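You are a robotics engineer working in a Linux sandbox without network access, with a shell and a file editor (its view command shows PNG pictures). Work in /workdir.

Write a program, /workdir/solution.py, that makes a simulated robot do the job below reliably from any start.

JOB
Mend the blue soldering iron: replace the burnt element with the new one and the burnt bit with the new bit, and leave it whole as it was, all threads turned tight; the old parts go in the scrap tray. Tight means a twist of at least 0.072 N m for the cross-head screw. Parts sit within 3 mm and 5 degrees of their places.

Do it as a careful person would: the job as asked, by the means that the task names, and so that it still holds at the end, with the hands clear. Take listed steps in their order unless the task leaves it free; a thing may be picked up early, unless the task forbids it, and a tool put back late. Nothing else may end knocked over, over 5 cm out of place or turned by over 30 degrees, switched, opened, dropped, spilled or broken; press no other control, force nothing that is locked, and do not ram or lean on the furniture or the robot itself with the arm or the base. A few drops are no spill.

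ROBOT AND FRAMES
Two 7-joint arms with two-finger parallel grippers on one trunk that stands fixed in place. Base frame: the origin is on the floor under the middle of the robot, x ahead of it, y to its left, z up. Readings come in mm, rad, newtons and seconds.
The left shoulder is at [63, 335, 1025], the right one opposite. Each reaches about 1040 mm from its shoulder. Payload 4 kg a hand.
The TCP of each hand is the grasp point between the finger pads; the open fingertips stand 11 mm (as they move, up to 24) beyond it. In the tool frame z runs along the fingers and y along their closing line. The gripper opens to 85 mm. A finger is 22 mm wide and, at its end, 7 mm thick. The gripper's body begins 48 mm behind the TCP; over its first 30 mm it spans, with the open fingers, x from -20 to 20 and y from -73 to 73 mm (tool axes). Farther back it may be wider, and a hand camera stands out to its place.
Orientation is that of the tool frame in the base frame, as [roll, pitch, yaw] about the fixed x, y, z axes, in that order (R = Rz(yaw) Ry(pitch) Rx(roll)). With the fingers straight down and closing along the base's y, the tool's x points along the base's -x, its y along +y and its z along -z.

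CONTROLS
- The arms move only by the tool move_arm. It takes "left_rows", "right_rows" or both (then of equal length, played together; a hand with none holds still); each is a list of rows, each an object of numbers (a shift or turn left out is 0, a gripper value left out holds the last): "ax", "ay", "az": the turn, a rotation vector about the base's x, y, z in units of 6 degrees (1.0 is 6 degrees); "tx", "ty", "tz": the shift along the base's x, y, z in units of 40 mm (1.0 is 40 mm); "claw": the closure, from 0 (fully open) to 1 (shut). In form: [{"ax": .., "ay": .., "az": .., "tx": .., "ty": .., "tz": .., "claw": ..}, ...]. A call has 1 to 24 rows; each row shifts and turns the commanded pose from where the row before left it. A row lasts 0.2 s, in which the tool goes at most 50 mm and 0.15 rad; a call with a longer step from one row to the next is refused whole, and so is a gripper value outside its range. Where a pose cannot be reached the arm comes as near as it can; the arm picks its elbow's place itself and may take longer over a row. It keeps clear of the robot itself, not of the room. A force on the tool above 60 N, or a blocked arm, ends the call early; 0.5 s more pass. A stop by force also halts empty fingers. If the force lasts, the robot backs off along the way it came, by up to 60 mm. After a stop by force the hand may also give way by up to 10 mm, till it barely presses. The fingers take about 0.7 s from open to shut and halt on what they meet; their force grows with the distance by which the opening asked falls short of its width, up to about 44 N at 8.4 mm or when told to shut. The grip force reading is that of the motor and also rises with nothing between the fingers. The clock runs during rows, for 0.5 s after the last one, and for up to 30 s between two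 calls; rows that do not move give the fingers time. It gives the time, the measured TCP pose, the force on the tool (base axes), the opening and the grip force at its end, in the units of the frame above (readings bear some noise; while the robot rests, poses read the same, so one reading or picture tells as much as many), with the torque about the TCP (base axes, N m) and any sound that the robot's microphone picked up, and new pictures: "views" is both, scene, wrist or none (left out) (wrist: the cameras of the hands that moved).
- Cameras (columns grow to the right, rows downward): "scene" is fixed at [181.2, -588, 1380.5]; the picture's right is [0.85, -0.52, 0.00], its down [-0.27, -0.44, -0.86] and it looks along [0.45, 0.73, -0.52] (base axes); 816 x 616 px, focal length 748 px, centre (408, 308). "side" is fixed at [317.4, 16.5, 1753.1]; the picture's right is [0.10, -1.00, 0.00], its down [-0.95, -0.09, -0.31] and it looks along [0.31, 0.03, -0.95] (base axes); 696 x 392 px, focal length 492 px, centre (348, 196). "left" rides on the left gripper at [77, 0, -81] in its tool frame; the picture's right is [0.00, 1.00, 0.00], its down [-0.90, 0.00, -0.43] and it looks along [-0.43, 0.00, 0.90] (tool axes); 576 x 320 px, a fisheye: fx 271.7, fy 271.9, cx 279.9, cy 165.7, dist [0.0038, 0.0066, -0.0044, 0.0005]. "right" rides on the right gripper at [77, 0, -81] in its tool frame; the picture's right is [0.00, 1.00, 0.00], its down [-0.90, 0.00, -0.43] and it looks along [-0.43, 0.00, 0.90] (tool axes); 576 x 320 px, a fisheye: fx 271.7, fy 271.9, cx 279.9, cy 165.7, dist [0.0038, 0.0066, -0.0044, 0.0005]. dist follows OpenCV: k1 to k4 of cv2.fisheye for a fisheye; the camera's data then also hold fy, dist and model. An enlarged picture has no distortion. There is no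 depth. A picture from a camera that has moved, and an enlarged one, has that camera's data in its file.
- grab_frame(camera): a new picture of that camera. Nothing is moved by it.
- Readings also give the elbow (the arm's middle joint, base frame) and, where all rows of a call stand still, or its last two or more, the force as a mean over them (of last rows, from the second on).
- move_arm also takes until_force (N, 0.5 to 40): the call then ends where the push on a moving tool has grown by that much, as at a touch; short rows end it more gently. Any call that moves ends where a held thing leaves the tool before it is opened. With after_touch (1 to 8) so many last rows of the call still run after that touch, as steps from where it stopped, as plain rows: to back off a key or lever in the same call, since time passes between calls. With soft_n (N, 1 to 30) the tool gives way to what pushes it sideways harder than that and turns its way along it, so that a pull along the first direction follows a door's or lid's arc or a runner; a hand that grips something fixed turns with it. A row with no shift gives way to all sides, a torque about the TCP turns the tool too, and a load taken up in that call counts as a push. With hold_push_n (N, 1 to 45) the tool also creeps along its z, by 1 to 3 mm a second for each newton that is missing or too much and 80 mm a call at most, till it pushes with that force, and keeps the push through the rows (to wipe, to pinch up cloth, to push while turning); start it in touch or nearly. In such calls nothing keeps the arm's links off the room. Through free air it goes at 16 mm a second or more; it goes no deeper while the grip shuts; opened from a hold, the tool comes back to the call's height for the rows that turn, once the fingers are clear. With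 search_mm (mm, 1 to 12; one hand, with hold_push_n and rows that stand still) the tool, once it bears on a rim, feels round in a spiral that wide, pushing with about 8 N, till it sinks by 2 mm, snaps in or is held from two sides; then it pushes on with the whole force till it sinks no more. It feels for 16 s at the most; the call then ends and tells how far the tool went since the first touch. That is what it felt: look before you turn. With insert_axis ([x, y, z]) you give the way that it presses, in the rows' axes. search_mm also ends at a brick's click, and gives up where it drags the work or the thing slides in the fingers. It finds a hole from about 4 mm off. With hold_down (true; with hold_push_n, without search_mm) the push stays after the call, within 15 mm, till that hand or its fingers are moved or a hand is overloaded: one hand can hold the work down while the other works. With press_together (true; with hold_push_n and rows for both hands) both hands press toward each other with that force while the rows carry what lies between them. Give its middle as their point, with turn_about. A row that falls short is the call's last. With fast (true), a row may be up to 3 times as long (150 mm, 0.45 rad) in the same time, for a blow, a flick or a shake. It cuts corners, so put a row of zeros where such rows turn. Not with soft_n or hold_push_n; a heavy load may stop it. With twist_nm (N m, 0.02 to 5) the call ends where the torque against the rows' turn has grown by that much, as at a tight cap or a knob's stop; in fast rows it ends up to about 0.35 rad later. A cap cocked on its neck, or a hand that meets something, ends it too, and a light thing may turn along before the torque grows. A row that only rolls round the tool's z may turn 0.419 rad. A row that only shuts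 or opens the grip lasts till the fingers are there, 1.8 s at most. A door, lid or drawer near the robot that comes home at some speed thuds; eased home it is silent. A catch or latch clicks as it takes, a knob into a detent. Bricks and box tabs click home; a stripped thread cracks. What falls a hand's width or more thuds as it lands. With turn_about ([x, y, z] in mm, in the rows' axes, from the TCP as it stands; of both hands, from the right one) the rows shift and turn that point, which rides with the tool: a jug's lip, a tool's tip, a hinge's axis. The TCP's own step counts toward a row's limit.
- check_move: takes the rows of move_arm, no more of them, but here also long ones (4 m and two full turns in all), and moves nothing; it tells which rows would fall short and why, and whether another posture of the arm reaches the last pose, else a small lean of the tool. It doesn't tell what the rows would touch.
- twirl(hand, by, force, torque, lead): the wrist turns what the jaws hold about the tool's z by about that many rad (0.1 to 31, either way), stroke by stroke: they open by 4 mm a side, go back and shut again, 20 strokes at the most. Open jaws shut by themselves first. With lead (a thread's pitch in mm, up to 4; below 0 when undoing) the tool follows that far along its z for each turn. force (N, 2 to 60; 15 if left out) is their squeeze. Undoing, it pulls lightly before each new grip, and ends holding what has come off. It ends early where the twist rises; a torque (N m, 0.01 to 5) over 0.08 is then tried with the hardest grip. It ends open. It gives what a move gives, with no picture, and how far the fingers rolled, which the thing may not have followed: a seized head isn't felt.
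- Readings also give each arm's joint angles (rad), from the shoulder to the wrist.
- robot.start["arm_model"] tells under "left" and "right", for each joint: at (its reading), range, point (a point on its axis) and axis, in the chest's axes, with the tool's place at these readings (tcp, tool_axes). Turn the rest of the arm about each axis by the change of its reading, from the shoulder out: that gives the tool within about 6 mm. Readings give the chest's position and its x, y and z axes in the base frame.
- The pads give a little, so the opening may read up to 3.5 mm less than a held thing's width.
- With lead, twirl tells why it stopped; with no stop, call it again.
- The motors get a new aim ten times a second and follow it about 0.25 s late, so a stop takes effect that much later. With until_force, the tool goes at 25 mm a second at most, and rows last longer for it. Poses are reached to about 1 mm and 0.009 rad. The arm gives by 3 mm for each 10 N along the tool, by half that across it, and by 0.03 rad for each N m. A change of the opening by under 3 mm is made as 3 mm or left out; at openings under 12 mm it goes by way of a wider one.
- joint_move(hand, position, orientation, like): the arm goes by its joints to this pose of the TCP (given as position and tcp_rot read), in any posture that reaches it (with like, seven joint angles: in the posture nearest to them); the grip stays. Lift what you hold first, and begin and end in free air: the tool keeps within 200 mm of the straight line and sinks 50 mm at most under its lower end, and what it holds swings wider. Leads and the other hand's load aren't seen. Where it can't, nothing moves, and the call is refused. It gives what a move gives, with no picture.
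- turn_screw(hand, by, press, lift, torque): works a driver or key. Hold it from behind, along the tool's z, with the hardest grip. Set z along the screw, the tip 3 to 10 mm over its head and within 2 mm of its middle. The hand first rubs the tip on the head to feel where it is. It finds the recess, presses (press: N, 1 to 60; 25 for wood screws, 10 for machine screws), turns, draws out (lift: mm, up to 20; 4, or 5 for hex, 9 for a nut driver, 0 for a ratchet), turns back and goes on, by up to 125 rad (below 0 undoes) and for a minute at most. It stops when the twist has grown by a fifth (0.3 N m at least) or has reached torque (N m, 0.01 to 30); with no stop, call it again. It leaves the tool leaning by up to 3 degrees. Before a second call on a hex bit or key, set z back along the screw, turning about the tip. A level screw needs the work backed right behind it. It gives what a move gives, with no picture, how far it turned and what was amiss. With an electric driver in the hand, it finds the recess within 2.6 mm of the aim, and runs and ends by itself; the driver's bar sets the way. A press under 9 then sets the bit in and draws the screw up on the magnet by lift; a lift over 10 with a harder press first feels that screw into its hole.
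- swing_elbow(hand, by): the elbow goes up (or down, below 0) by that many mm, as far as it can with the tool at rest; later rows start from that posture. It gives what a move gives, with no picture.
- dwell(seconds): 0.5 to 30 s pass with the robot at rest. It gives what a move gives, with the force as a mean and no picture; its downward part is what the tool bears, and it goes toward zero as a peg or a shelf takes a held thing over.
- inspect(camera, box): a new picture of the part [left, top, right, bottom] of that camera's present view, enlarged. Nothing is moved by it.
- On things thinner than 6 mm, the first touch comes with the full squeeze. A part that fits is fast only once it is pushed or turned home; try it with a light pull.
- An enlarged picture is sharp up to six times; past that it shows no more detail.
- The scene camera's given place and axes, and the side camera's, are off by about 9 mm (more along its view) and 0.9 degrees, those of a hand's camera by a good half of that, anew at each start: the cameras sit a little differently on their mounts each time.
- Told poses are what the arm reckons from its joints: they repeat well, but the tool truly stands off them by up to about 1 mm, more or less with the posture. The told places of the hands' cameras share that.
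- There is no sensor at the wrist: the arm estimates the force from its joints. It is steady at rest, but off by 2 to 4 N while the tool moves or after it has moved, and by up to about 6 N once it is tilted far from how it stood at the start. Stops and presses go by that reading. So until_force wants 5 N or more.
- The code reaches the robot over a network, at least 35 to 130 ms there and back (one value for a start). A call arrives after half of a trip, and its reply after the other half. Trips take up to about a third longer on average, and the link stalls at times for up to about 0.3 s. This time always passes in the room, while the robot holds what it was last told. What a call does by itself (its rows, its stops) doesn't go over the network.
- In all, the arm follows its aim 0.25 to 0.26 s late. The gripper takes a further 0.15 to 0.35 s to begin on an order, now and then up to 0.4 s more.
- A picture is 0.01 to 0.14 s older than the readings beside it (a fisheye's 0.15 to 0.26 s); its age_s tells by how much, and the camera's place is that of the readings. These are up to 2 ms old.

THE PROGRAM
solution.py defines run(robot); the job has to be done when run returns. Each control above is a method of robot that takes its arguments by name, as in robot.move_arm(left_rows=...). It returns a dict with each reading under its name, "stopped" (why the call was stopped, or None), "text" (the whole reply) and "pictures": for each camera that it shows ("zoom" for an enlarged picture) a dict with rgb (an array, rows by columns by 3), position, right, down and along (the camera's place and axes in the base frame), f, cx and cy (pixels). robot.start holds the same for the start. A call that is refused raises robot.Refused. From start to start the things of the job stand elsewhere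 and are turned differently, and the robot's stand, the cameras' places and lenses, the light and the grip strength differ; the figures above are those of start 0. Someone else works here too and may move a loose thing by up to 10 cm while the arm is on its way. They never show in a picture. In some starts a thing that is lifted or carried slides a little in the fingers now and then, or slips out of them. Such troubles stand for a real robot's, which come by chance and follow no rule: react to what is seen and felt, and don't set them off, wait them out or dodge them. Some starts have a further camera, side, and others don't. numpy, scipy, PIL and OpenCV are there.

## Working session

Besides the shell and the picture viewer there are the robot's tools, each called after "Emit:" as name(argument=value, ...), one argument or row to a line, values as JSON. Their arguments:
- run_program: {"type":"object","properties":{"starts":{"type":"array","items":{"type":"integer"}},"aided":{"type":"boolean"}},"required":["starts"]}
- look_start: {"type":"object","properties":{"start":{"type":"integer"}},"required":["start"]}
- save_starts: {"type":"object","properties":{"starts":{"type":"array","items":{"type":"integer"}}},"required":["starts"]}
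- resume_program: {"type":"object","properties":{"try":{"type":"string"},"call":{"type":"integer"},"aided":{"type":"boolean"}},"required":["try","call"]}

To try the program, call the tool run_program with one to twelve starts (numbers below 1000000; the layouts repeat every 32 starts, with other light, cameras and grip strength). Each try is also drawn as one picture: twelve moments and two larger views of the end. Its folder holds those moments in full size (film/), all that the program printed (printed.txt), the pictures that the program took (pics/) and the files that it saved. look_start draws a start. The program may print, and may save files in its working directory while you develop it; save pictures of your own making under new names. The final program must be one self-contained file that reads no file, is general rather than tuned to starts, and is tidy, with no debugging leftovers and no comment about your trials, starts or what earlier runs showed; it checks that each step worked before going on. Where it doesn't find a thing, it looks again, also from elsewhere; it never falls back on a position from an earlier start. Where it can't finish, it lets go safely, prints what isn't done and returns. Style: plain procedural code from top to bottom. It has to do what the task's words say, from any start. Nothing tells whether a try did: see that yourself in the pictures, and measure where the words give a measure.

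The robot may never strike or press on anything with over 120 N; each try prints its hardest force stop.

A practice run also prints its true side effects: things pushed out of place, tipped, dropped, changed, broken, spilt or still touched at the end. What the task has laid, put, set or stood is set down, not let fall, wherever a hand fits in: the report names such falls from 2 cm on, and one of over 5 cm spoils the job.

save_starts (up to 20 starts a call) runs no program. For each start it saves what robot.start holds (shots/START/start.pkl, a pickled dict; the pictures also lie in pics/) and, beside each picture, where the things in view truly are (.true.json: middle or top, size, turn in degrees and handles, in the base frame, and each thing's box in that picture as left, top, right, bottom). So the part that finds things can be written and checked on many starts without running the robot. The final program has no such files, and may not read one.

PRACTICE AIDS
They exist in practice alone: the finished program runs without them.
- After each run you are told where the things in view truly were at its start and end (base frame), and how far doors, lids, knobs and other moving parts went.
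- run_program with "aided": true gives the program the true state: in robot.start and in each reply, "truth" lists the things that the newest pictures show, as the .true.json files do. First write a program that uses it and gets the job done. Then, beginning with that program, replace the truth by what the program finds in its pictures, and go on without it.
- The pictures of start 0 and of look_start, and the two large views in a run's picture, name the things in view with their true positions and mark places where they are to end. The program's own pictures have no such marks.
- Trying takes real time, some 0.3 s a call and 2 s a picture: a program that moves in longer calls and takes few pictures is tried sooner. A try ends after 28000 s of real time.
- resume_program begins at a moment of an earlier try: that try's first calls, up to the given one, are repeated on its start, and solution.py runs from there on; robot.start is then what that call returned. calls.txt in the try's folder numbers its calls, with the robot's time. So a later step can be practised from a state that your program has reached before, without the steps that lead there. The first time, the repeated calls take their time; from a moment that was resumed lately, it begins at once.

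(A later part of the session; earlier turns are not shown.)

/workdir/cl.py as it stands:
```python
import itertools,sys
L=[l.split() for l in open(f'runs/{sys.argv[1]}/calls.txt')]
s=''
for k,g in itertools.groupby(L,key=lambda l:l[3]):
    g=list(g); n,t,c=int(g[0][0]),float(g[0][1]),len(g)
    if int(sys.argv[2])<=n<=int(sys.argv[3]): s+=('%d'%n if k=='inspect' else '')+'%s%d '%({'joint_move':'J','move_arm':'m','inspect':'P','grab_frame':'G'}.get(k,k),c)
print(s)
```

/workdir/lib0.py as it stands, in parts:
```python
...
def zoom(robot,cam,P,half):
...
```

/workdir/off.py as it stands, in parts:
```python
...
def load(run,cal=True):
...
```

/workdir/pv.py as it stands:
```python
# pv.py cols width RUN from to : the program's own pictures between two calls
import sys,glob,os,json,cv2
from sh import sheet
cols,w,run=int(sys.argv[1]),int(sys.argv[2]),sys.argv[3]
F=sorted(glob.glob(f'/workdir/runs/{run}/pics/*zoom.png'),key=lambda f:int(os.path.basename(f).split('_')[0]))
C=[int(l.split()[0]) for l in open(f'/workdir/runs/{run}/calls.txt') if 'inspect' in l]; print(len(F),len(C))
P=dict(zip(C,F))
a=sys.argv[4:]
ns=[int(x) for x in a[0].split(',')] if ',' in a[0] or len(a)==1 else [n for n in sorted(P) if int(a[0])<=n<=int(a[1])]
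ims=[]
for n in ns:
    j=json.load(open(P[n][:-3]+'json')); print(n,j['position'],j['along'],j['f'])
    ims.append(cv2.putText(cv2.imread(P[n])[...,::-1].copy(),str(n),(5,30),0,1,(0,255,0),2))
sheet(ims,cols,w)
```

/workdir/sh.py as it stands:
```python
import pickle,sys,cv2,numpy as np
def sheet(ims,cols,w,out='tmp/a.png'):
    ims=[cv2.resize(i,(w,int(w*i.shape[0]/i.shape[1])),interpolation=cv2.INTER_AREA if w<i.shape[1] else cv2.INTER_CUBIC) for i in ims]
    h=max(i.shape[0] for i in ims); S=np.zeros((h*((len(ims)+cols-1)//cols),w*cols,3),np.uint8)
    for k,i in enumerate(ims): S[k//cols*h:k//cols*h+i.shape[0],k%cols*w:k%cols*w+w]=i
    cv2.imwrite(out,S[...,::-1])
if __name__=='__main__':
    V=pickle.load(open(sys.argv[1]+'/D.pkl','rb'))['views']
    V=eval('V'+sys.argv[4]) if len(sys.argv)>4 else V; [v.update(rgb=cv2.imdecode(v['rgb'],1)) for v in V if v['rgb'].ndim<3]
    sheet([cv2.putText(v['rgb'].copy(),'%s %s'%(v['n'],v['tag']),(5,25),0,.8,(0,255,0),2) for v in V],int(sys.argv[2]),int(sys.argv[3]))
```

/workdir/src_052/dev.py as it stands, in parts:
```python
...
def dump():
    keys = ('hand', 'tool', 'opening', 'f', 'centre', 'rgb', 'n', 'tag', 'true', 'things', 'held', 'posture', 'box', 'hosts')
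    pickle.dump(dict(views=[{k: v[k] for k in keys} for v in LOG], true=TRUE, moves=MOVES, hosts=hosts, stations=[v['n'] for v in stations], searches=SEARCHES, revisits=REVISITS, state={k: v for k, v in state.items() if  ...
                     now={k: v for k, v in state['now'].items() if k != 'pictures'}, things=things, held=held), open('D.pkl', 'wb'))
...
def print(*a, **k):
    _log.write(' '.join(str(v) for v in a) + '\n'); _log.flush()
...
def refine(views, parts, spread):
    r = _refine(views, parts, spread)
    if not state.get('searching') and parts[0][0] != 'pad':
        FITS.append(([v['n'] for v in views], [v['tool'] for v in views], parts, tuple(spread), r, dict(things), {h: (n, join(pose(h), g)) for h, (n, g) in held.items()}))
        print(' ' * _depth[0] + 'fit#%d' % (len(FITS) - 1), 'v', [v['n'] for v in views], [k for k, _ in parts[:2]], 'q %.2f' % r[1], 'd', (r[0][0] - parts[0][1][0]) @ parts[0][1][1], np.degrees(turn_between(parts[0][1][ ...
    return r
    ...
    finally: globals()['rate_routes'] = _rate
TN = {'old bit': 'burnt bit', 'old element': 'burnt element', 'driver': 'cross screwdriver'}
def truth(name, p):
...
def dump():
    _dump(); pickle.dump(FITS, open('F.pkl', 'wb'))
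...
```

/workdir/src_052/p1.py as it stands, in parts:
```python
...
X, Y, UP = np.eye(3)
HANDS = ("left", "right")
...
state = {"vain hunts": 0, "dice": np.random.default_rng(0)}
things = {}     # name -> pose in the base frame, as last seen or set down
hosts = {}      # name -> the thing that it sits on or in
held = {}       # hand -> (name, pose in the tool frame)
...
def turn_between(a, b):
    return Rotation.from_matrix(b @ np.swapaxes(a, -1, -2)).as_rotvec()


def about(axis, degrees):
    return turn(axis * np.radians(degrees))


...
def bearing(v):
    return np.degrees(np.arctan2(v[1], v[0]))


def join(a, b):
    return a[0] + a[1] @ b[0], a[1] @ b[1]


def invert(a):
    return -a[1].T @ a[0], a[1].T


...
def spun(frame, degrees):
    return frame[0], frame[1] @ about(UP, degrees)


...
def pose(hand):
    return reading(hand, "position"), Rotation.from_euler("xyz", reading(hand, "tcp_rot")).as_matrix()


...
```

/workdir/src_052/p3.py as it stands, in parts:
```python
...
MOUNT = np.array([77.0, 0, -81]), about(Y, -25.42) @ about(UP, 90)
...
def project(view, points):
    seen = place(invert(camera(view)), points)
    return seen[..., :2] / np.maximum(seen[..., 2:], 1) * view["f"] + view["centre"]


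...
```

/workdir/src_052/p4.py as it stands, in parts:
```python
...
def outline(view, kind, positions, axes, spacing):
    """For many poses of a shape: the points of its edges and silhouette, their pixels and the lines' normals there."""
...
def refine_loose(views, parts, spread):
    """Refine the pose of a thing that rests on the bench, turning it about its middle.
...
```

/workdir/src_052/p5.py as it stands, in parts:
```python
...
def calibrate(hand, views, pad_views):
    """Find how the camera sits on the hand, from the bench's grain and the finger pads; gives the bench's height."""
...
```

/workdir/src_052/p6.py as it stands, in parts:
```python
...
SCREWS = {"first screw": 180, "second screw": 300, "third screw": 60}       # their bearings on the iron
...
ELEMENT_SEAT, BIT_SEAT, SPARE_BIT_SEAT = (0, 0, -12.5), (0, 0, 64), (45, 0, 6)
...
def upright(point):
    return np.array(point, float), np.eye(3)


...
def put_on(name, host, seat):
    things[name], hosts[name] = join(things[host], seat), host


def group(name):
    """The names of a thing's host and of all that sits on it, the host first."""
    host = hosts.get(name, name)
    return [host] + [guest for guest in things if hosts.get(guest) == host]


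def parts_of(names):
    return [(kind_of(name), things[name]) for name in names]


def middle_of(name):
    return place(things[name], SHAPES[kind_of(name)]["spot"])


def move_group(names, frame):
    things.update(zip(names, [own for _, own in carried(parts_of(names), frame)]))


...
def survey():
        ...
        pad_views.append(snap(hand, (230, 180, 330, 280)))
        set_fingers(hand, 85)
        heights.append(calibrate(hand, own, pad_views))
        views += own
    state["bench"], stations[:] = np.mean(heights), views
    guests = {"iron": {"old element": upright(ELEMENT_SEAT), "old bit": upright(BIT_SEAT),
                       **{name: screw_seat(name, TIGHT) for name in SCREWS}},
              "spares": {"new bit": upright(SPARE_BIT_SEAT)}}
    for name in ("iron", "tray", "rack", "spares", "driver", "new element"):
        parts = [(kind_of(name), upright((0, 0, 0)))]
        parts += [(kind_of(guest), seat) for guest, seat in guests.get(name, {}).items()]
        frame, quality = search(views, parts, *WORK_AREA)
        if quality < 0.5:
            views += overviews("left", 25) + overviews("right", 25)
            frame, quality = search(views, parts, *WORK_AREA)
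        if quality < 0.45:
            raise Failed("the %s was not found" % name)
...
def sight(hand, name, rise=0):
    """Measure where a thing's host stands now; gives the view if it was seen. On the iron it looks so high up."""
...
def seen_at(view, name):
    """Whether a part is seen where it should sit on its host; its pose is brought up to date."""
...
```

View /workdir/tmp/a.png

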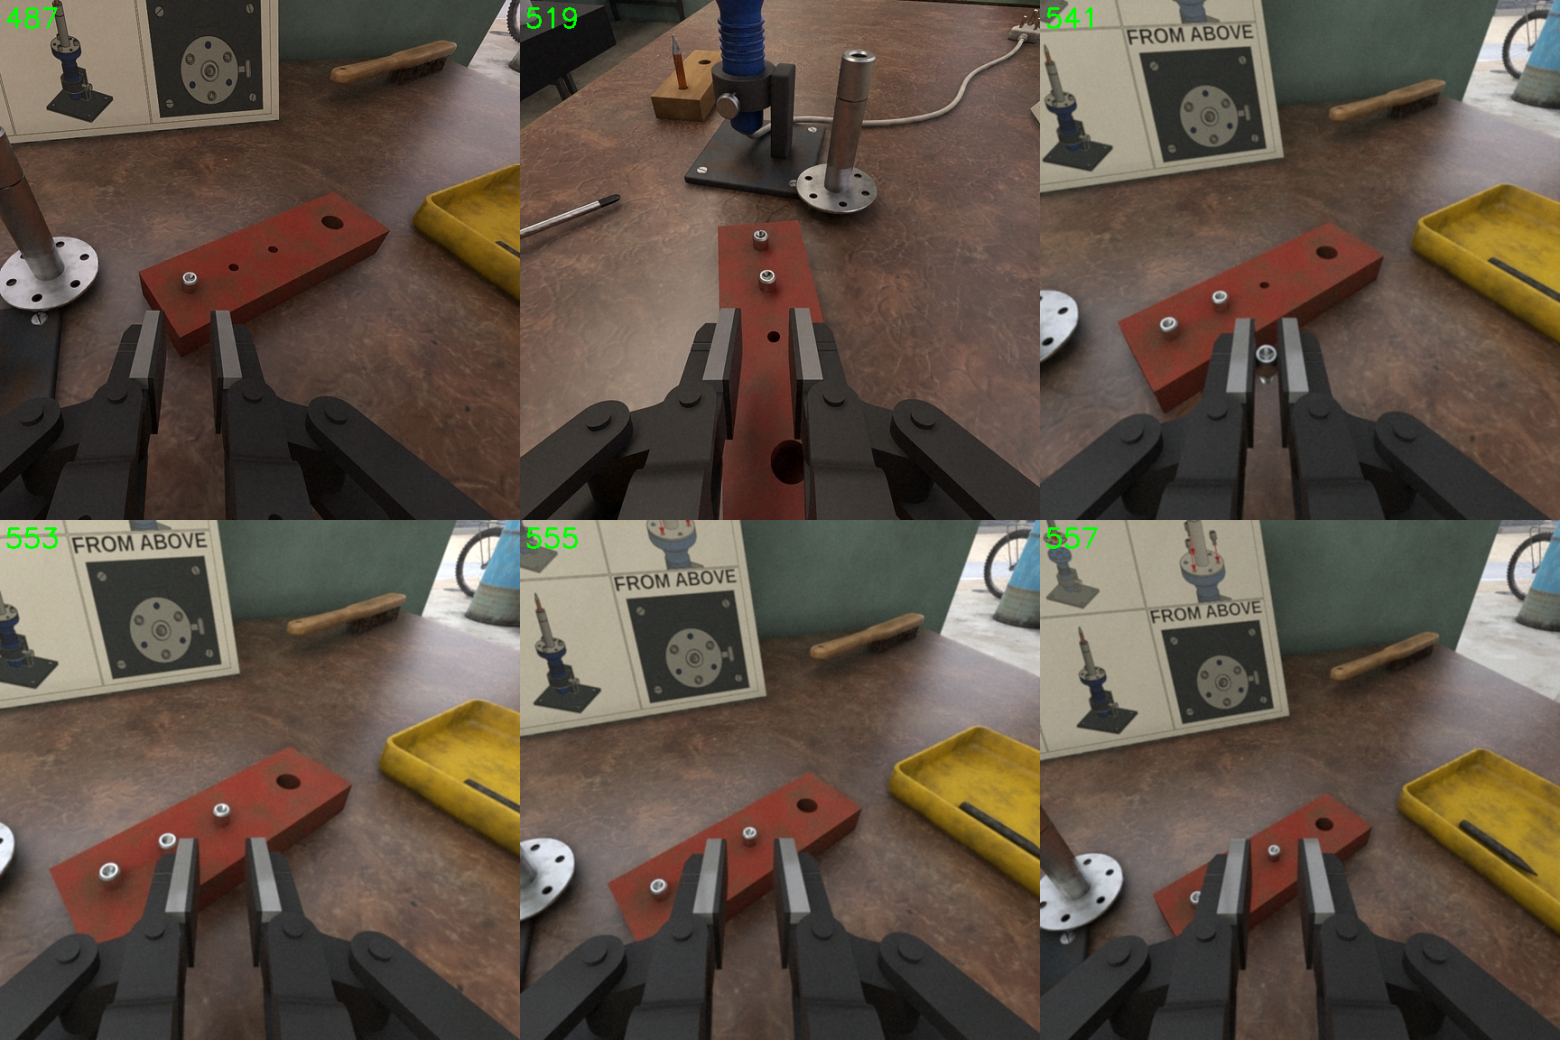

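```bash
cd /workdir && cat t_h.py offall.py && cat runs/051_start1011/pics/$(ls runs/051_start1011/pics | grep zoom.json | head -1) && cat src/p5.py
```

```text
# heights of the screws over the flange in a final-version run's own pictures
import sys,glob,os,json,cv2,numpy as np
import final_044 as S
run=sys.argv[1]; iron=np.array([float(v) for v in sys.argv[2].split(',')]+[882.]); names=sys.argv[3].split(',')
F=sorted(glob.glob(f'/workdir/runs/{run}/pics/*zoom.png'),key=lambda f:int(os.path.basename(f).split('_')[0]))
C=[int(l.split()[0]) for l in open(f'/workdir/runs/{run}/calls.txt') if 'inspect' in l]
P=dict(zip(C,F)); S.state['mounts']=dict.fromkeys(S.HANDS,S.MOUNT)
for n in map(int,sys.argv[4].split(',')):
    j=json.load(open(P[n][:-3]+'json'))
    cam=np.array(j['position']),np.array([j['right'],j['down'],j['along']]).T
    v=dict(hand='right',tool=S.join(cam,S.invert(S.MOUNT)),opening=60,rgb=cv2.imread(P[n])[...,::-1].copy(),f=j['f'],centre=np.array([j['cx'],j['cy']])-0.5)
    fr=(iron,np.eye(3)); S.things.clear()
    parts=[('iron',fr),('element',S.join(fr,S.upright(S.ELEMENT_SEAT)))]
    fr,q=S.refine([v],parts,(4,4,4,0.5,0.5,2)); fr,q=S.refine([v],S.carried(parts,fr),(1,1,1,0.3,0.3,1))
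    out=[]
    for name in names:
        seat=S.join(fr,S.screw_seat(name+' screw',S.TIGHT)); feet=seat[0]+np.outer(np.arange(-1.5,6.5,0.05),S.UP)
        sc=S.rate_poses([v],[('head',seat)],feet,np.tile(seat[1],(len(feet),1,1)),0.3,0.7)
        out.append('%s %.2f'%(name,(feet[sc.argmax()]-seat[0])[2]))
    print(n,'q %.2f'%q,np.round(fr[0],1),out)
exec(open('/workdir/off.py').read())
for p in ('p7','p8','p9'): exec(compile(open(f'/workdir/src/{p}.py').read(),p,'exec'))
def cp(run,k):
    V,D=load(run,False); s,a,b,c=pickle.load(open(f'/workdir/runs/{run}/cp{k}.pkl','rb')); things.update(a); hosts.clear(); hosts.update(b); held.clear(); held.update(c); return V,D
{"position": [669.1, 237.2, 1186.4], "right": [-0.1728, -0.9849, 0.0007], "down": [-0.9207, 0.1618, 0.3551], "along": [-0.3499, 0.0607, -0.9348], "f": 368.8, "cx": 287.6, "cy": 301.3, "age_s": 0.197}

# ---------------------------------------------------------------- calibrating the hands' cameras

def bench_matches(views):
    """Spots of the bench's grain that two views share, as (view, pixels, view, pixels)."""
    sift, found, pairs = cv2.SIFT_create(3000, contrastThreshold=0.005), [], []
    grid = np.dstack(np.meshgrid(np.arange(380, 880.0), np.arange(-650, 650.0), [state["bench"]]))
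    for view in views:
        pixels = project(view, grid).astype(np.float32)
        flat = cv2.remap(cv2.cvtColor(view["rgb"], cv2.COLOR_RGB2GRAY), pixels, None, cv2.INTER_LINEAR)
        inside = (pixels > 5).all(2) & (pixels < (570, 350)).all(2)
        keys, marks = sift.detectAndCompute(flat, inside.astype(np.uint8))
        spots = np.array([key.pt for key in keys]).reshape(-1, 2)
        if len(spots) > 15:
            found.append((view, spots, marks, project(view, np.c_[spots, 0 * spots[:, 0]] + grid[0, 0])))
    for a, b in itertools.combinations(found, 2):
        near = (np.linalg.norm(a[1][:, None] - b[1], axis=2) < 60).astype(np.uint8)
        same = [(m[0].queryIdx, m[0].trainIdx) for m in cv2.BFMatcher().knnMatch(a[2], b[2], 2, mask=near)
                if len(m) == 2 and m[0].distance < 0.7 * m[1].distance]
        if len(same) > 15:
            i, j = np.array(same).T
            good = cv2.findHomography(a[1][i], b[1][j], cv2.RANSAC, 1.0)[1].ravel() > 0
            if good.sum() > 15:
                pairs.append((a[0], a[3][i[good]], b[0], b[3][j[good]]))
    return pairs


def find_pads(view):
    """Where the middle of the finger pads is seen, in the camera's axes, and where it is, in the tool's."""
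    middle = np.array([11, 0, fingertip(view["opening"]) - 20.5])
    frame = join(view["tool"], (middle, np.eye(3)))
    parts = [("pad", shifted(frame, frame[1][:, 1] * s * (view["opening"] / 2 + 4.1))) for s in (-1, 1)]
    found, quality = refine([view], parts, (1.5, 1, 3, 0, 0, 0))
    return place(invert(camera(view)), frame[0] + found[0] - parts[0][1][0]), middle, quality


def calibrate(hand, views, pad_views):
    """Find how the camera sits on the hand, from the bench's grain and the finger pads; gives the bench's height."""
    pairs, pads = bench_matches(views), []
    if len(pairs) < 3:
        raise Failed("the %s camera could not be calibrated" % hand)

    def misfit(x):
        mount = state["mounts"][hand] = MOUNT[0] + x[:3], about(x[3:6], 1) @ MOUNT[1]
        grain = [(on_level(a, p, x[6]) - on_level(b, q, x[6])).ravel() * (200 / (200 + len(p))) for a, p, b, q in pairs]
        fingers = [np.tile(place(mount, seen) - middle, 100) for seen, middle, quality in pads if quality > 0.35]
        return np.concatenate(grain + fingers + [x[:3] / 3])

    x = np.r_[np.zeros(6), state["bench"]]
    for _ in range(3):
        x = least_squares(misfit, x, loss="soft_l1", f_scale=0.5).x
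        misfit(x)
        pads[:] = [find_pads(view) for view in pad_views]
    return x[6]
```

```bash
cd /workdir && cat > fv.py <<'E'
# views of a final-version run, with the cameras calibrated as the program did
import os; os.environ['OMP_NUM_THREADS']=os.environ['OPENBLAS_NUM_THREADS']='1'
import sys,glob,json,pickle
SRC=os.environ.get('SRC','src')
for p in sorted(glob.glob(f'/workdir/{SRC}/p[1-9].py')): exec(compile(open(p).read(),p,'exec'))
np.set_printoptions(precision=2,suppress=True,linewidth=170)
def pics_of(run):
    F=sorted(glob.glob(f'/workdir/runs/{run}/pics/*zoom.png'),key=lambda f:int(os.path.basename(f).split('_')[0]))
    C=[int(l.split()[0]) for l in open(f'/workdir/runs/{run}/calls.txt') if 'inspect' in l]
    return dict(zip(C,F))
def fview(n,hand,opening=85):
    f=state['P'][n]; j=json.load(open(f[:-3]+'json'))
    cam=np.array(j['position']),Rotation.from_matrix(np.array([j['right'],j['down'],j['along']]).T).as_matrix()
    return dict(n=n,hand=hand,tool=join(cam,invert(MOUNT)),opening=opening,rgb=cv2.imread(f)[...,::-1].copy(),f=j['f'],centre=np.array([j['cx'],j['cy']])-0.5)
def fload(run):
    things.clear(); hosts.clear(); held.clear()
    state.update(P=pics_of(run),bench=745.,mounts=dict.fromkeys(HANDS,MOUNT)); c=f'/workdir/runs/{run}/cal.pkl'
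    if os.path.exists(c): state['mounts'],state['bench']=pickle.load(open(c,'rb')); return
    N=sorted(state['P']); H=[]
    for k,h in enumerate(HANDS):
        n=N[7*k:7*k+7]; H.append(calibrate(h,[fview(i,h) for i in n[:5]],[fview(n[5],h),fview(n[6],h,8)]))
    state['bench']=np.mean(H); pickle.dump((state['mounts'],state['bench']),open(c,'wb'))
def draw(view,parts,box=None,colour=(0,255,0),k=4):
    im=cv2.resize(view['rgb'],None,fx=k,fy=k,interpolation=cv2.INTER_CUBIC)
    for kind,f in parts:
        _,px,nm=outline(view,kind,f[0][None],f[1][None],1.5)
        for p,n in zip(px[0],nm[0]):
            if n.any(): cv2.circle(im,tuple(((p+0.5)*k-0.5).round().astype(int).tolist()),1,colour,-1)
    if box is not None:
        c=((project(view,box[0])+0.5)*k).astype(int); r=box[1]*k; im=np.pad(im,((r,r),(r,r),(0,0)))[c[1]:c[1]+2*r,c[0]:c[0]+2*r]
    return im
E
cat > t1.py <<'E'
exec(open('/workdir/fv.py').read())
from sh import sheet
fload('051_start1011'); print(state['bench'],state['mounts'])
things['rack']=(np.array([635,-165,740.]),about(UP,-70)); ims=[]
for name,hole in zip(SCREWS,(-60,-30,0)): put_on(name,'rack',upright((hole,0,12.5)))
for n,h in ((553,'left'),(555,'left'),(557,'left'),(1247,'right')):
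    if n not in state['P']: continue
    v=fview(n,h,17); names=group('rack'); parts=parts_of(names)
    fr,q=refine_loose([v],parts,(2,2,2,0,0,2)); move_group(names,fr)
    print(n,q,fr[0],bearing(fr[1][:,0]))
    for name in SCREWS:
        f,q=refine([v],parts_of([name]),(0.7,0.7,1.5,0.7,0.7,0)); print('   ',name,round(q,2),f[0]-things[name][0])
        ims.append(draw(v,[('screw',f)],(middle_of(name),30)))
sheet(ims,6,250)
E
python t1.py; python cl.py 051_start1011 1200 1300
```

```text
739.5711607375058 {'left': (array([ 75.38,  -0.64, -75.69]), array([[-0.01, -0.9 , -0.43],
       [ 1.  , -0.01, -0.  ],
       [-0.  , -0.43,  0.9 ]])), 'right': (array([ 71.5 ,   2.08, -76.84]), array([[ 0.  , -0.9 , -0.43],
       [ 1.  , -0.  ,  0.01],
       [-0.01, -0.43,  0.9 ]]))}
553 0.7921075790850461 [ 635.99 -163.85  738.02] -69.06843215032649
    first screw 0.47 [ 0.03 -0.25 -0.08]
    second screw 0.22 [-0.02  0.06 -0.08]
    third screw 0.35 [-0.09 -0.19 -0.1 ]
555 0.8684863856146859 [ 636.1  -163.9   737.96] -69.10827455976244
    first screw 0.37 [ 0.06 -0.09  0.14]
    second screw 0 [0. 0. 0.]
    third screw 0.51 [-0.09 -0.36  0.07]
557 0.8413934084639364 [ 636.07 -164.13  737.83] -69.0478819477188
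    first screw 0 [0. 0. 0.]
    second screw 0 [0. 0. 0.]
    third screw 0.45 [-0.08 -0.3   0.04]
1208P1 J1 m1 J2 1213P1 m1 J1 1216P1 m1 J6 1224P1 m9 J10 m2 1246P1 J7 m1 1255P1 J5 1261P1 J8 1270P1 J1 1272P1 J1 1274P1 J1 1276P1 J1 1278P1 J1 1280P1 J4 1285P1 J3 1289P1 J3 1293P1 J3 1297P1 J3 
```

```bash
cd /workdir && cat > t1.py <<'E'
exec(open('/workdir/fv.py').read())
from sh import sheet
fload('051_start1011')
things['rack']=(np.array([641,-166,740.]),about(UP,-70)); ims=[]
things['iron']=upright((575,20,882)); things['tray']=(np.array([610,-368,740.]),about(UP,-75))
def look(*a): return V
_s=search
def search(*a,**k):
    r=_s(*a,**k); print('      far',r[0] and (r[0][0],bearing(r[0][1][:,0])),r[1]); return r
for n,h,op,put,name in ((475,'left',9,None,'rack'),(487,'left',17,(0,-60),'first screw'),(507,'right',9,None,'rack'),(519,'right',17,(1,-30),'second screw'),(541,'left',9,None,'rack'),(553,'left',17,(2,0),'third screw'),(555,'left',17,None,'third screw'),(557,'left',17,None,'third screw')):
    V=fview(n,h,op)
    if put: put_on(name,'rack',upright((put[1],0,12.5)))
    v=sight(h,name); print(n,v is not None,things['rack'][0],bearing(things['rack'][1][:,0]))
    if name!='rack':
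        for spin in (0,40,100,170,250):
            f,q=refine([V],[('screw',spun(things[name],spin))],(0.7,0.7,1.5,0.7,0.7,0)); print('   ',name,round(q,2),f[0]-things[name][0])
        print(seen_at(V,name))
E
python t1.py
```

```text
      far (array([ 645.34, -161.87,  741.15]), np.float64(-70.11230852335984)) 0.961218836565097
475 True [ 645.34 -161.87  741.15] -70.11230852335984
      far (array([ 645.48, -162.18,  740.8 ]), np.float64(-70.22713494928695)) 0.9149982876585878
487 True [ 645.27 -162.14  741.11] -70.23700225113582
    first screw 0.63 [-0.03 -0.06 -0.07]
    first screw 0.63 [-0.04 -0.07 -0.08]
    first screw 0.65 [-0.04 -0.07 -0.08]
    first screw 0.63 [-0.04 -0.08 -0.07]
    first screw 0.63 [-0.03 -0.07 -0.08]
True
      far (array([ 641.53, -165.73,  739.6 ]), np.float64(-69.99035048716297)) 0.8684586903447702
507 True [ 641.54 -165.55  739.51] -69.91137630815555
      far (array([ 641.41, -165.4 ,  739.69]), np.float64(-69.98258191210385)) 0.8753076347465996
519 True [ 641.41 -165.4   739.69] -69.97530892567688
    second screw 0.59 [ 0.26  0.01 -0.22]
    second screw 0.56 [ 0.25  0.02 -0.19]
    second screw 0.58 [ 0.24  0.01 -0.2 ]
    second screw 0.56 [ 0.26  0.02 -0.22]
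    second screw 0.58 [ 0.25  0.01 -0.2 ]
True
      far (array([ 641.52, -166.54,  738.44]), np.float64(-69.77132381917616)) 0.9005981897642934
541 True [ 641.49 -166.52  738.47] -69.76275118836138
      far (array([ 636.05, -163.83,  737.94]), np.float64(-69.04345062501399)) 0.7970466972998502
553 True [ 636.99 -164.46  737.13] -69.16793266802921
    third screw 0.48 [-0.13 -0.29 -0.18]
    third screw 0.5 [-0.14 -0.33 -0.16]
    third screw 0.51 [-0.14 -0.31 -0.18]
    third screw 0.51 [-0.15 -0.35 -0.19]
    third screw 0.48 [-0.14 -0.31 -0.17]
True
      far (array([ 635.96, -163.99,  738.2 ]), np.float64(-69.06346158310389)) 0.8836074461065432
555 True [ 636.55 -164.23  737.52] -69.15598290582548
    third screw 0.51 [-0.02 -0.16  0.09]
    third screw 0.5 [-0.02 -0.18  0.11]
    third screw 0.51 [-0.03 -0.17  0.08]
    third screw 0.51 [-0.03 -0.17  0.08]
    third screw 0.5 [-0.03 -0.17  0.09]
True
      far (array([ 635.78, -164.09,  738.25]), np.float64(-69.08509913608286)) 0.8688609188674851
557 True [ 636.43 -164.45  737.45] -69.036848736181
    third screw 0.59 [ 0.   -0.15  0.15]
    third screw 0.59 [-0.   -0.15  0.15]
    third screw 0.59 [-0.   -0.14  0.14]
    third screw 0.61 [-0.   -0.15  0.15]
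    third screw 0.59 [-0.   -0.15  0.15]
True
```

```bash
cd /workdir && cat > t1.py <<'E'
exec(open('/workdir/fv.py').read())
from multiprocessing import Pool
def look(*a): return state['V']
def job(seed):
    cv2.setNumThreads(1)
    fload('051_start1011'); d=np.random.default_rng(seed)
    state['mounts']={h:(m[0]+0.2*d.normal(size=3),m[1]) for h,m in state['mounts'].items()}
    things['iron']=upright((575,20,882)); put_on('old element','iron',upright(ELEMENT_SEAT))
    things['tray']=(np.array([610,-368,740.]),about(UP,-75))
    things['rack']=(np.array([641,-166,740.])+d.normal(size=3),about(UP,-70))
    things['new element']=upright((657,-28,740)); things['driver']=(np.array([400,-230,757.]),about(UP,57)@about(Y,91.8))
    out=[]
    for n,h,op,put,name in ((475,'left',9,None,'rack'),(487,'left',17,(0,-60),'first screw'),(507,'right',9,None,'rack'),(519,'right',17,(1,-30),'second screw'),(541,'left',9,None,'rack'),(553,'left',17,(2,0),'third screw'),(555,'left',17,None,'third screw'),(557,'left',17,None,'third screw')):
        V=state['V']=fview(n,h,op)
        if put: put_on(name,'rack',spun(upright((put[1],0,12.5)),d.uniform(0,360)))
        v=sight(h,name)
        if name!='rack':
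            f,q=refine([V],parts_of([name]),(0.7,0.7,1.5,0.7,0.7,0)); s=seen_at(V,name) if n<550 else q>0.3
            if n>550: out.append('%d %s q %.2f'%(n,things['rack'][0].round(1),q))
    print(seed,*out,flush=True)
with Pool(2) as P: P.map(job,range(10),1)
E
timeout 570 python t1.py
```

```text
1 553 [ 636.9 -164.6  737.3] q 0.48 555 [ 636.5 -164.3  737.7] q 0.54 557 [ 636.3 -164.5  737.6] q 0.50
0 553 [ 637.1 -164.4  737.2] q 0.50 555 [ 636.6 -164.2  737.6] q 0.51 557 [ 636.4 -164.3  737.6] q 0.52
2 553 [ 637.  -164.4  737.1] q 0.51 555 [ 636.6 -164.1  737.5] q 0.50 557 [ 636.4 -164.3  737.5] q 0.51
3 553 [ 637.3 -164.   737.5] q 0.52 555 [ 636.8 -163.7  737.9] q 0.51 557 [ 636.6 -163.9  737.9] q 0.50
4 553 [ 637.2 -164.5  736.9] q 0.49 555 [ 636.7 -164.2  737.4] q 0.50 557 [ 636.6 -164.4  737.3] q 0.52
5 553 [ 637.1 -164.2  736.9] q 0.50 555 [ 636.6 -164.   737.3] q 0.58 557 [ 636.5 -164.2  737.2] q 0.53
6 553 [ 636.6 -164.7  737.4] q 0.50 555 [ 636.1 -164.5  737.8] q 0.55 557 [ 635.9 -164.7  737.8] q 0.53
7 553 [ 636.9 -164.5  737.2] q 0.49 555 [ 636.4 -164.2  737.6] q 0.52 557 [ 636.3 -164.4  737.5] q 0.53
8 553 [ 636.8 -164.2  736.8] q 0.50 555 [ 636.4 -164.   737.2] q 0.52 557 [ 636.2 -164.1  737.1] q 0.51
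9 553 [ 636.8 -164.5  736.9] q 0.52 555 [ 636.3 -164.3  737.3] q 0.53 557 [ 636.1 -164.5  737.3] q 0.52
```

```bash
cd /workdir && python pv.py 6 260 051_start1011 575 700 | cut -c1-90
```

```text
465 465
575 [650.4, -186.8, 963.5] [-0.1687, 0.4689, -0.867] 371.7
577 [638.2, -158.8, 1000.6] [-0.006, -0.0084, -1.0] 965.8
580 [574.1, -266.3, 947.6] [0.2521, 0.4225, -0.8706] 965.8
586 [494.4, -167.5, 1000.6] [0.0105, -0.0009, -0.9999] 2148.7
588 [556.0, -291.5, 947.8] [-0.2996, 0.3898, -0.8707] 2148.7
593 [581.3, 86.9, 999.0] [-0.0079, 0.0015, -1.0] 2148.7
599 [478.9, 4.3, 946.1] [0.4237, 0.2515, -0.8702] 2148.7
603 [638.7, 62.4, 1053.4] [-0.0059, -0.0068, -1.0] 2148.7
607 [488.4, 35.2, 980.2] [0.4736, 0.1367, -0.8701] 2148.7
614 [506.8, 113.8, 999.2] [-0.008, -0.0037, -1.0] 2148.7
621 [452.0, -0.6, 945.7] [0.2423, 0.4271, -0.8711] 2148.7
633 [664.0, -170.8, 1064.2] [-0.0076, 0.0056, -1.0] 371.9
636 [636.5, -166.5, 1000.2] [-0.0061, -0.0022, -1.0] 896.0
639 [556.3, -262.0, 947.3] [0.3118, 0.3761, -0.8726] 899.3
644 [658.9, -190.9, 1000.9] [-0.0054, 0.0044, -1.0] 2148.7
647 [555.1, -121.2, 947.2] [0.4095, -0.2758, -0.8696] 2148.7
649 [651.4, -207.3, 1000.5] [-0.0039, 0.0092, -1.0] 1570.6
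651 [553.7, -125.8, 947.1] [0.3561, -0.3407, -0.8701] 1570.6
660 [620.1, -70.6, 1000.1] [0.0022, -0.0081, -1.0] 2148.7
662 [632.9, -193.9, 947.4] [-0.0501, 0.4852, -0.873] 2148.7
665 [514.9, -182.1, 964.1] [0.0834, 0.4812, -0.8727] 371.6
667 [483.1, -172.5, 1000.9] [-0.0004, -0.0056, -1.0] 1373.4
669 [532.6, -286.7, 947.2] [-0.1949, 0.4516, -0.8707] 1367.2
675 [602.8, 70.6, 1053.4] [-0.0032, -0.0047, -1.0] 2148.7
683 [477.1, 70.5, 946.0] [0.4612, 0.176, -0.8697] 2148.7
687 [589.0, 89.8, 1053.4] [-0.0041, -0.0058, -1.0] 2148.7
691 [488.4, -23.7, 980.1] [0.2865, 0.4014, -0.87] 2148.7
700 [651.2, 227.3, 963.1] [-0.1706, -0.4656, -0.8684] 372.0
```

View /workdir/tmp/a.png

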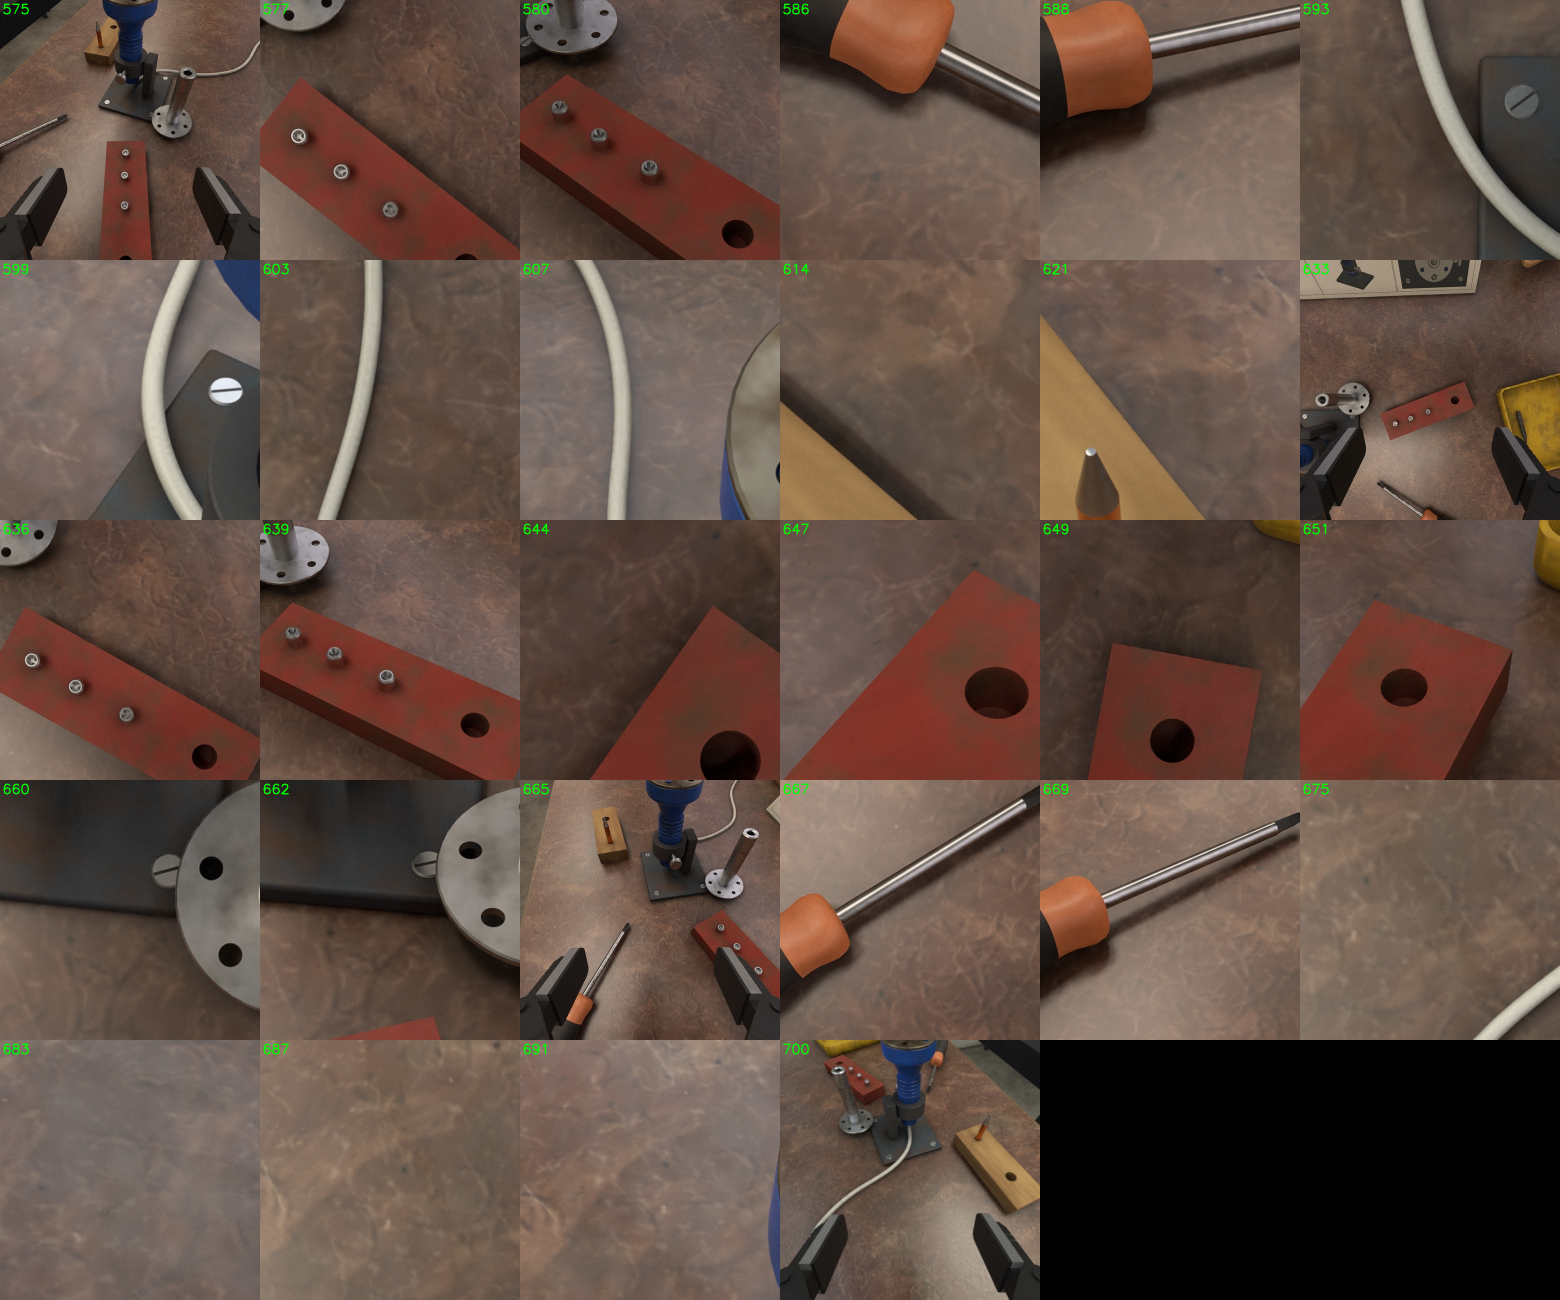

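```bash
cd /workdir && cat > t1.py <<'E'
exec(open('/workdir/fv.py').read())
for st in (0,1,2,3,1001,1002,1003,1004):
    s=pickle.load(open(f'shots/{st}/start.pkl','rb')); state['now']=s
    for h in HANDS:
        j=s['pictures'][h]; cam=np.array(j['position']),np.array([j['right'],j['down'],j['along']]).T
        m=join(invert(pose(h)),cam); print(st,h,m[0],np.degrees(turn_between(MOUNT[1],m[1])),j['f'])
E
python t1.py; python pv.py 4 380 051_start1011 465,475,476,487,498,507,525,542 | cut -c1-100
```

```text
0 left [ 76.68   0.61 -80.82] [ 0.03 -0.06 -0.1 ] 271.7
0 right [ 77.16  -0.47 -81.84] [ 0.   -0.11 -0.07] 271.7
1 left [ 76.5    0.11 -80.9 ] [-0.   -0.01  0.01] 271.7
1 right [ 77.2   -0.27 -81.9 ] [ 0.  -0.  -0.1] 271.7
2 left [ 76.94  -0.48 -80.75] [-0.02  0.06  0.06] 271.7
2 right [ 77.     0.29 -82.2 ] [ 0.1   0.06 -0.07] 271.7
3 left [ 76.8    0.61 -80.5 ] [ 0.07 -0.14 -0.05] 271.7
3 right [ 76.9   -0.66 -82.3 ] [ 0.06 -0.1  -0.03] 271.7
1001 left [ 77.     0.77 -80.6 ] [-0.   -0.09  0.11] 271.7
1001 right [ 76.6   -0.12 -82.2 ] [-0.06 -0.15  0.1 ] 271.7
1002 left [ 77.56  -0.61 -80.74] [-0.09 -0.07  0.07] 271.7
1002 right [ 76.3  -0.  -82.5] [-0.07 -0.05  0.08] 271.7
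1003 left [ 77.46   0.31 -80.94] [-0.1  -0.05 -0.04] 271.7
1003 right [ 76.63  -0.16 -81.89] [-0.11 -0.16 -0.05] 271.7
1004 left [ 77.1  -1.1 -80.6] [ 0.1  -0.   -0.08] 271.7
1004 right [ 76.9    0.38 -82.1 ] [ 0.05 -0.02  0.07] 271.7
465 465
465 [443.7, 9.1, 1033.0] [0.6425, 0.0695, -0.7631] 1145.3
475 [492.7, -86.1, 911.9] [0.6406, -0.1188, -0.7586] 350.8
476 [492.6, -86.0, 911.9] [0.6408, -0.1189, -0.7584] 1134.6
487 [511.8, -88.3, 906.8] [0.6374, -0.1213, -0.7609] 350.8
498 [640.6, -93.8, 1035.0] [-0.3245, 0.5635, -0.7597] 1151.9
507 [661.4, -262.1, 911.3] [-0.1542, 0.6338, -0.758] 373.4
525 [625.3, 160.7, 1016.2] [-0.2318, -0.7161, -0.6584] 1164.0
542 [502.4, -126.4, 900.0] [0.717, -0.2082, -0.6652] 1108.7
```

```bash
cd /workdir && cat > t1.py <<'E'
exec(open('/workdir/fv.py').read())
from sh import sheet
fload('051_start1011'); ims=[]
for n,h,op in ((475,'left',9),(487,'left',17),(507,'right',9),(519,'right',17),(541,'left',9),(553,'left',17),(555,'left',17),(557,'left',17),(575,'right',85),(633,'right',85),(700,'left',85)):
    v=fview(n,h,op); out=[]
    for kind,f in (('rack',(np.array([640,-165,740.]),about(UP,-70))),('tray',(np.array([610,-368,740.]),about(UP,-75))),('element',upright((657,-28,740)))):
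        fr,q=refine([v],[(kind,f)],(4,4,1,0,0,1)); fr,q=refine([v],[(kind,fr)],(2,2,1,0,0,1)); out.append('%s %s %.2f'%(kind,fr[0].round(1),q))
        if kind=='rack': ims.append(draw(v,[(kind,fr)],(fr[0]+22*UP,170),k=2))
    print(n,h,*out)
sheet(ims[:6],3,520)
E
python t1.py
```

```text
475 left rack [ 645.3 -161.9  741.2] 0.96 tray [ 607.3 -356.7  738.9] 0.37 element [663.6 -22.1 741.1] 0.60
487 left rack [ 645.4 -162.1  740.9] 0.89 tray [ 609.6 -368.1  740. ] 0.08 element [663.  -22.6 741. ] 0.61
507 right rack [ 641.5 -165.7  739.6] 0.86 tray [ 610. -368.  740.] 0.00 element [657.  -26.2 739.9] 0.65
519 right rack [ 641.4 -165.4  739.7] 0.81 tray [ 610. -368.  740.] 0.00 element [656.9 -26.  740. ] 0.65
541 left rack [ 641.3 -166.4  738.6] 0.85 tray [ 610.  -359.8  739.5] 0.56 element [656.1 -28.5 739.9] 0.32
553 left rack [ 635.4 -163.2  738.5] 0.83 tray [ 610.5 -358.7  739.4] 0.47 element [657.  -28.2 740. ] 0.14
555 left rack [ 635.1 -163.   738.9] 0.89 tray [ 612.7 -362.8  739.9] 0.49 element [656.4 -28.5 739.9] 0.42
557 left rack [ 634.8 -163.1  739.2] 0.87 tray [ 614.5 -365.6  740.1] 0.52 element [656.8 -28.7 739.7] 0.56
575 right rack [ 635.4 -163.2  739.7] 0.81 tray [ 610. -368.  740.] 0.00 element [657.  -27.2 739.7] 0.62
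633 right rack [ 635.4 -163.3  739.8] 0.87 tray [ 612.9 -368.2  740. ] 0.13 element [656.9 -27.4 739.6] 0.59
700 left rack [ 635.7 -161.3  740. ] 0.75 tray [ 610.  -368.2  740.1] 0.04 element [656.8 -27.5 739.9] 0.59
```

```bash
cd /workdir; python cl.py 051_start1010 640 1700
```

```text
m9 654P1 J2 m1 J2 660P1 m5 J1 667P2 m8 677P1 J2 m1 J4 685P1 m7 J3 696P2 m10 708P1 J4 m1 J2 716P1 m7 J5 729P1 J2 732P1 m5 J18 756P2 m1 759P3 m2 764P2 m1 767P1 m1 769P1 m6 776P1 m6 783P1 m8 792P1 m7 800P1 m9 810P1 m8 819P1 m8 828P1 m9 838P1 m8 847P1 m8 856P1 m1 J4 862P2 m1 865P3 m2 870P2 m1 873P1 m1 875P1 m7 883P1 m6 890P1 m7 898P3 m1 J3 m1 J10 916P1 J3 920P1 m5 J12 938P1 m4 943P1 J3 947P1 m1 949P1 J2 m1 J1 954P1 m8 J5 968P1 J3 972P1 m6 J13 992P2 m1 995P4 m2 1001P2 m1 1004P1 m1 1006P1 m6 1013P1 m8 1022P1 m6 1029P1 m6 1036P1 m7 1044P1 m6 1051P1 m8 1060P3 m1 J3 m1 J14 1082P1 J3 1086P1 m4 J9 1100P1 m4 1105P1 J3 1109P1 J2 m1 J1 1114P1 m6 J5 1126P1 J3 1130P1 m5 J13 1149P2 m1 1152P3 m2 1157P4 m1 1162P2 m1 1165P3 m1 J3 m1 J11 1184P1 J3 1188P1 m4 J9 1202P1 m4 1207P1 J3 1211P1 J2 m1 J1 1216P1 m8 J5 1230P1 J3 1234P1 m4 J13 1252P2 m1 1255P5 m1 J3 m1 J14 1279P1 J3 1283P1 m4 J9 1297P1 J1 1299P1 m4 1304P1 J3 1308P1 J2 m1 J1 1313P1 m7 J5 1326P1 J3 1330P1 m4 J22 1357P2 m1 1360P3 m2 1365P2 m1 1368P1 m1 1370P2 m6 1378P3 m1 J3 m1 J14 1400P1 J3 1404P1 m4 J9 1418P1 m4 1423P1 J3 1427P1 J2 m1 J1 1432P1 m7 J5 1445P1 J3 1449P1 m4 J22 1476P2 m1 1479P3 m2 1484P2 m1 1487P1 m1 1489P1 m6 1496P1 m6 1503P1 m1 J9 1514P2 m1 1517P3 m2 1522P2 m1 1525P1 m1 1527P1 m7 1535P1 m7 1543P1 m7 1551P1 m7 1559P1 m7 1567P1 m7 1575P1 m7 1583P1 m7 1591P1 m6 1598P1 m6 1605P1 m1 J6 m1 J14 1628P1 J3 1632P1 m5 J9 1647P1 m4 1652P1 J1 m1 J2 1657P1 m5 J1 1664P2 m11 1677P1 J1 
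```

```bash
cd /workdir && python pv.py 5 310 051_start1010 883,890,898,899,900,996,997,1013,1051,1060,1061,1062,1153,1158,1165,1256,1259,1370,1378,1503 | cut -c1-100
```

```text
300 300
883 [510.0, -133.2, 995.8] [0.3901, 0.6922, -0.6072] 994.3
890 [510.0, -133.2, 995.8] [0.39, 0.6922, -0.6072] 996.0
898 [510.0, -133.2, 995.8] [0.39, 0.6922, -0.6072] 996.7
899 [510.0, -133.2, 995.8] [0.39, 0.6922, -0.6072] 996.7
900 [510.0, -133.2, 995.8] [0.39, 0.6922, -0.6072] 996.7
996 [539.1, 66.9, 1150.6] [0.2672, -0.3842, -0.8838] 1582.9
997 [509.2, -132.4, 997.8] [0.3957, 0.6879, -0.6084] 999.2
1013 [509.2, -132.4, 997.8] [0.3957, 0.6879, -0.6084] 1006.7
1051 [509.2, -132.4, 997.8] [0.3958, 0.6879, -0.6084] 1019.3
1060 [509.2, -132.4, 997.8] [0.3957, 0.6879, -0.6084] 1013.4
1061 [509.2, -132.4, 997.8] [0.3957, 0.6879, -0.6084] 1013.4
1062 [509.2, -132.4, 997.8] [0.3958, 0.6879, -0.6084] 1013.4
1153 [541.0, 64.1, 1148.2] [0.2722, -0.3859, -0.8815] 1550.5
1158 [509.9, -132.5, 998.5] [0.3946, 0.6865, -0.6108] 1019.3
1165 [509.9, -132.4, 998.5] [0.3945, 0.6865, -0.6108] 1020.2
1256 [539.7, 65.2, 1148.2] [0.2655, -0.3816, -0.8854] 1582.9
1259 [509.6, -132.5, 998.1] [0.3948, 0.6869, -0.6101] 1018.5
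1370 [509.9, -132.5, 998.7] [0.3948, 0.6848, -0.6126] 1019.3
1378 [509.9, -132.5, 998.7] [0.3948, 0.6848, -0.6125] 1019.3
1503 [509.8, -132.9, 998.5] [0.3961, 0.6875, -0.6087] 1020.2
```

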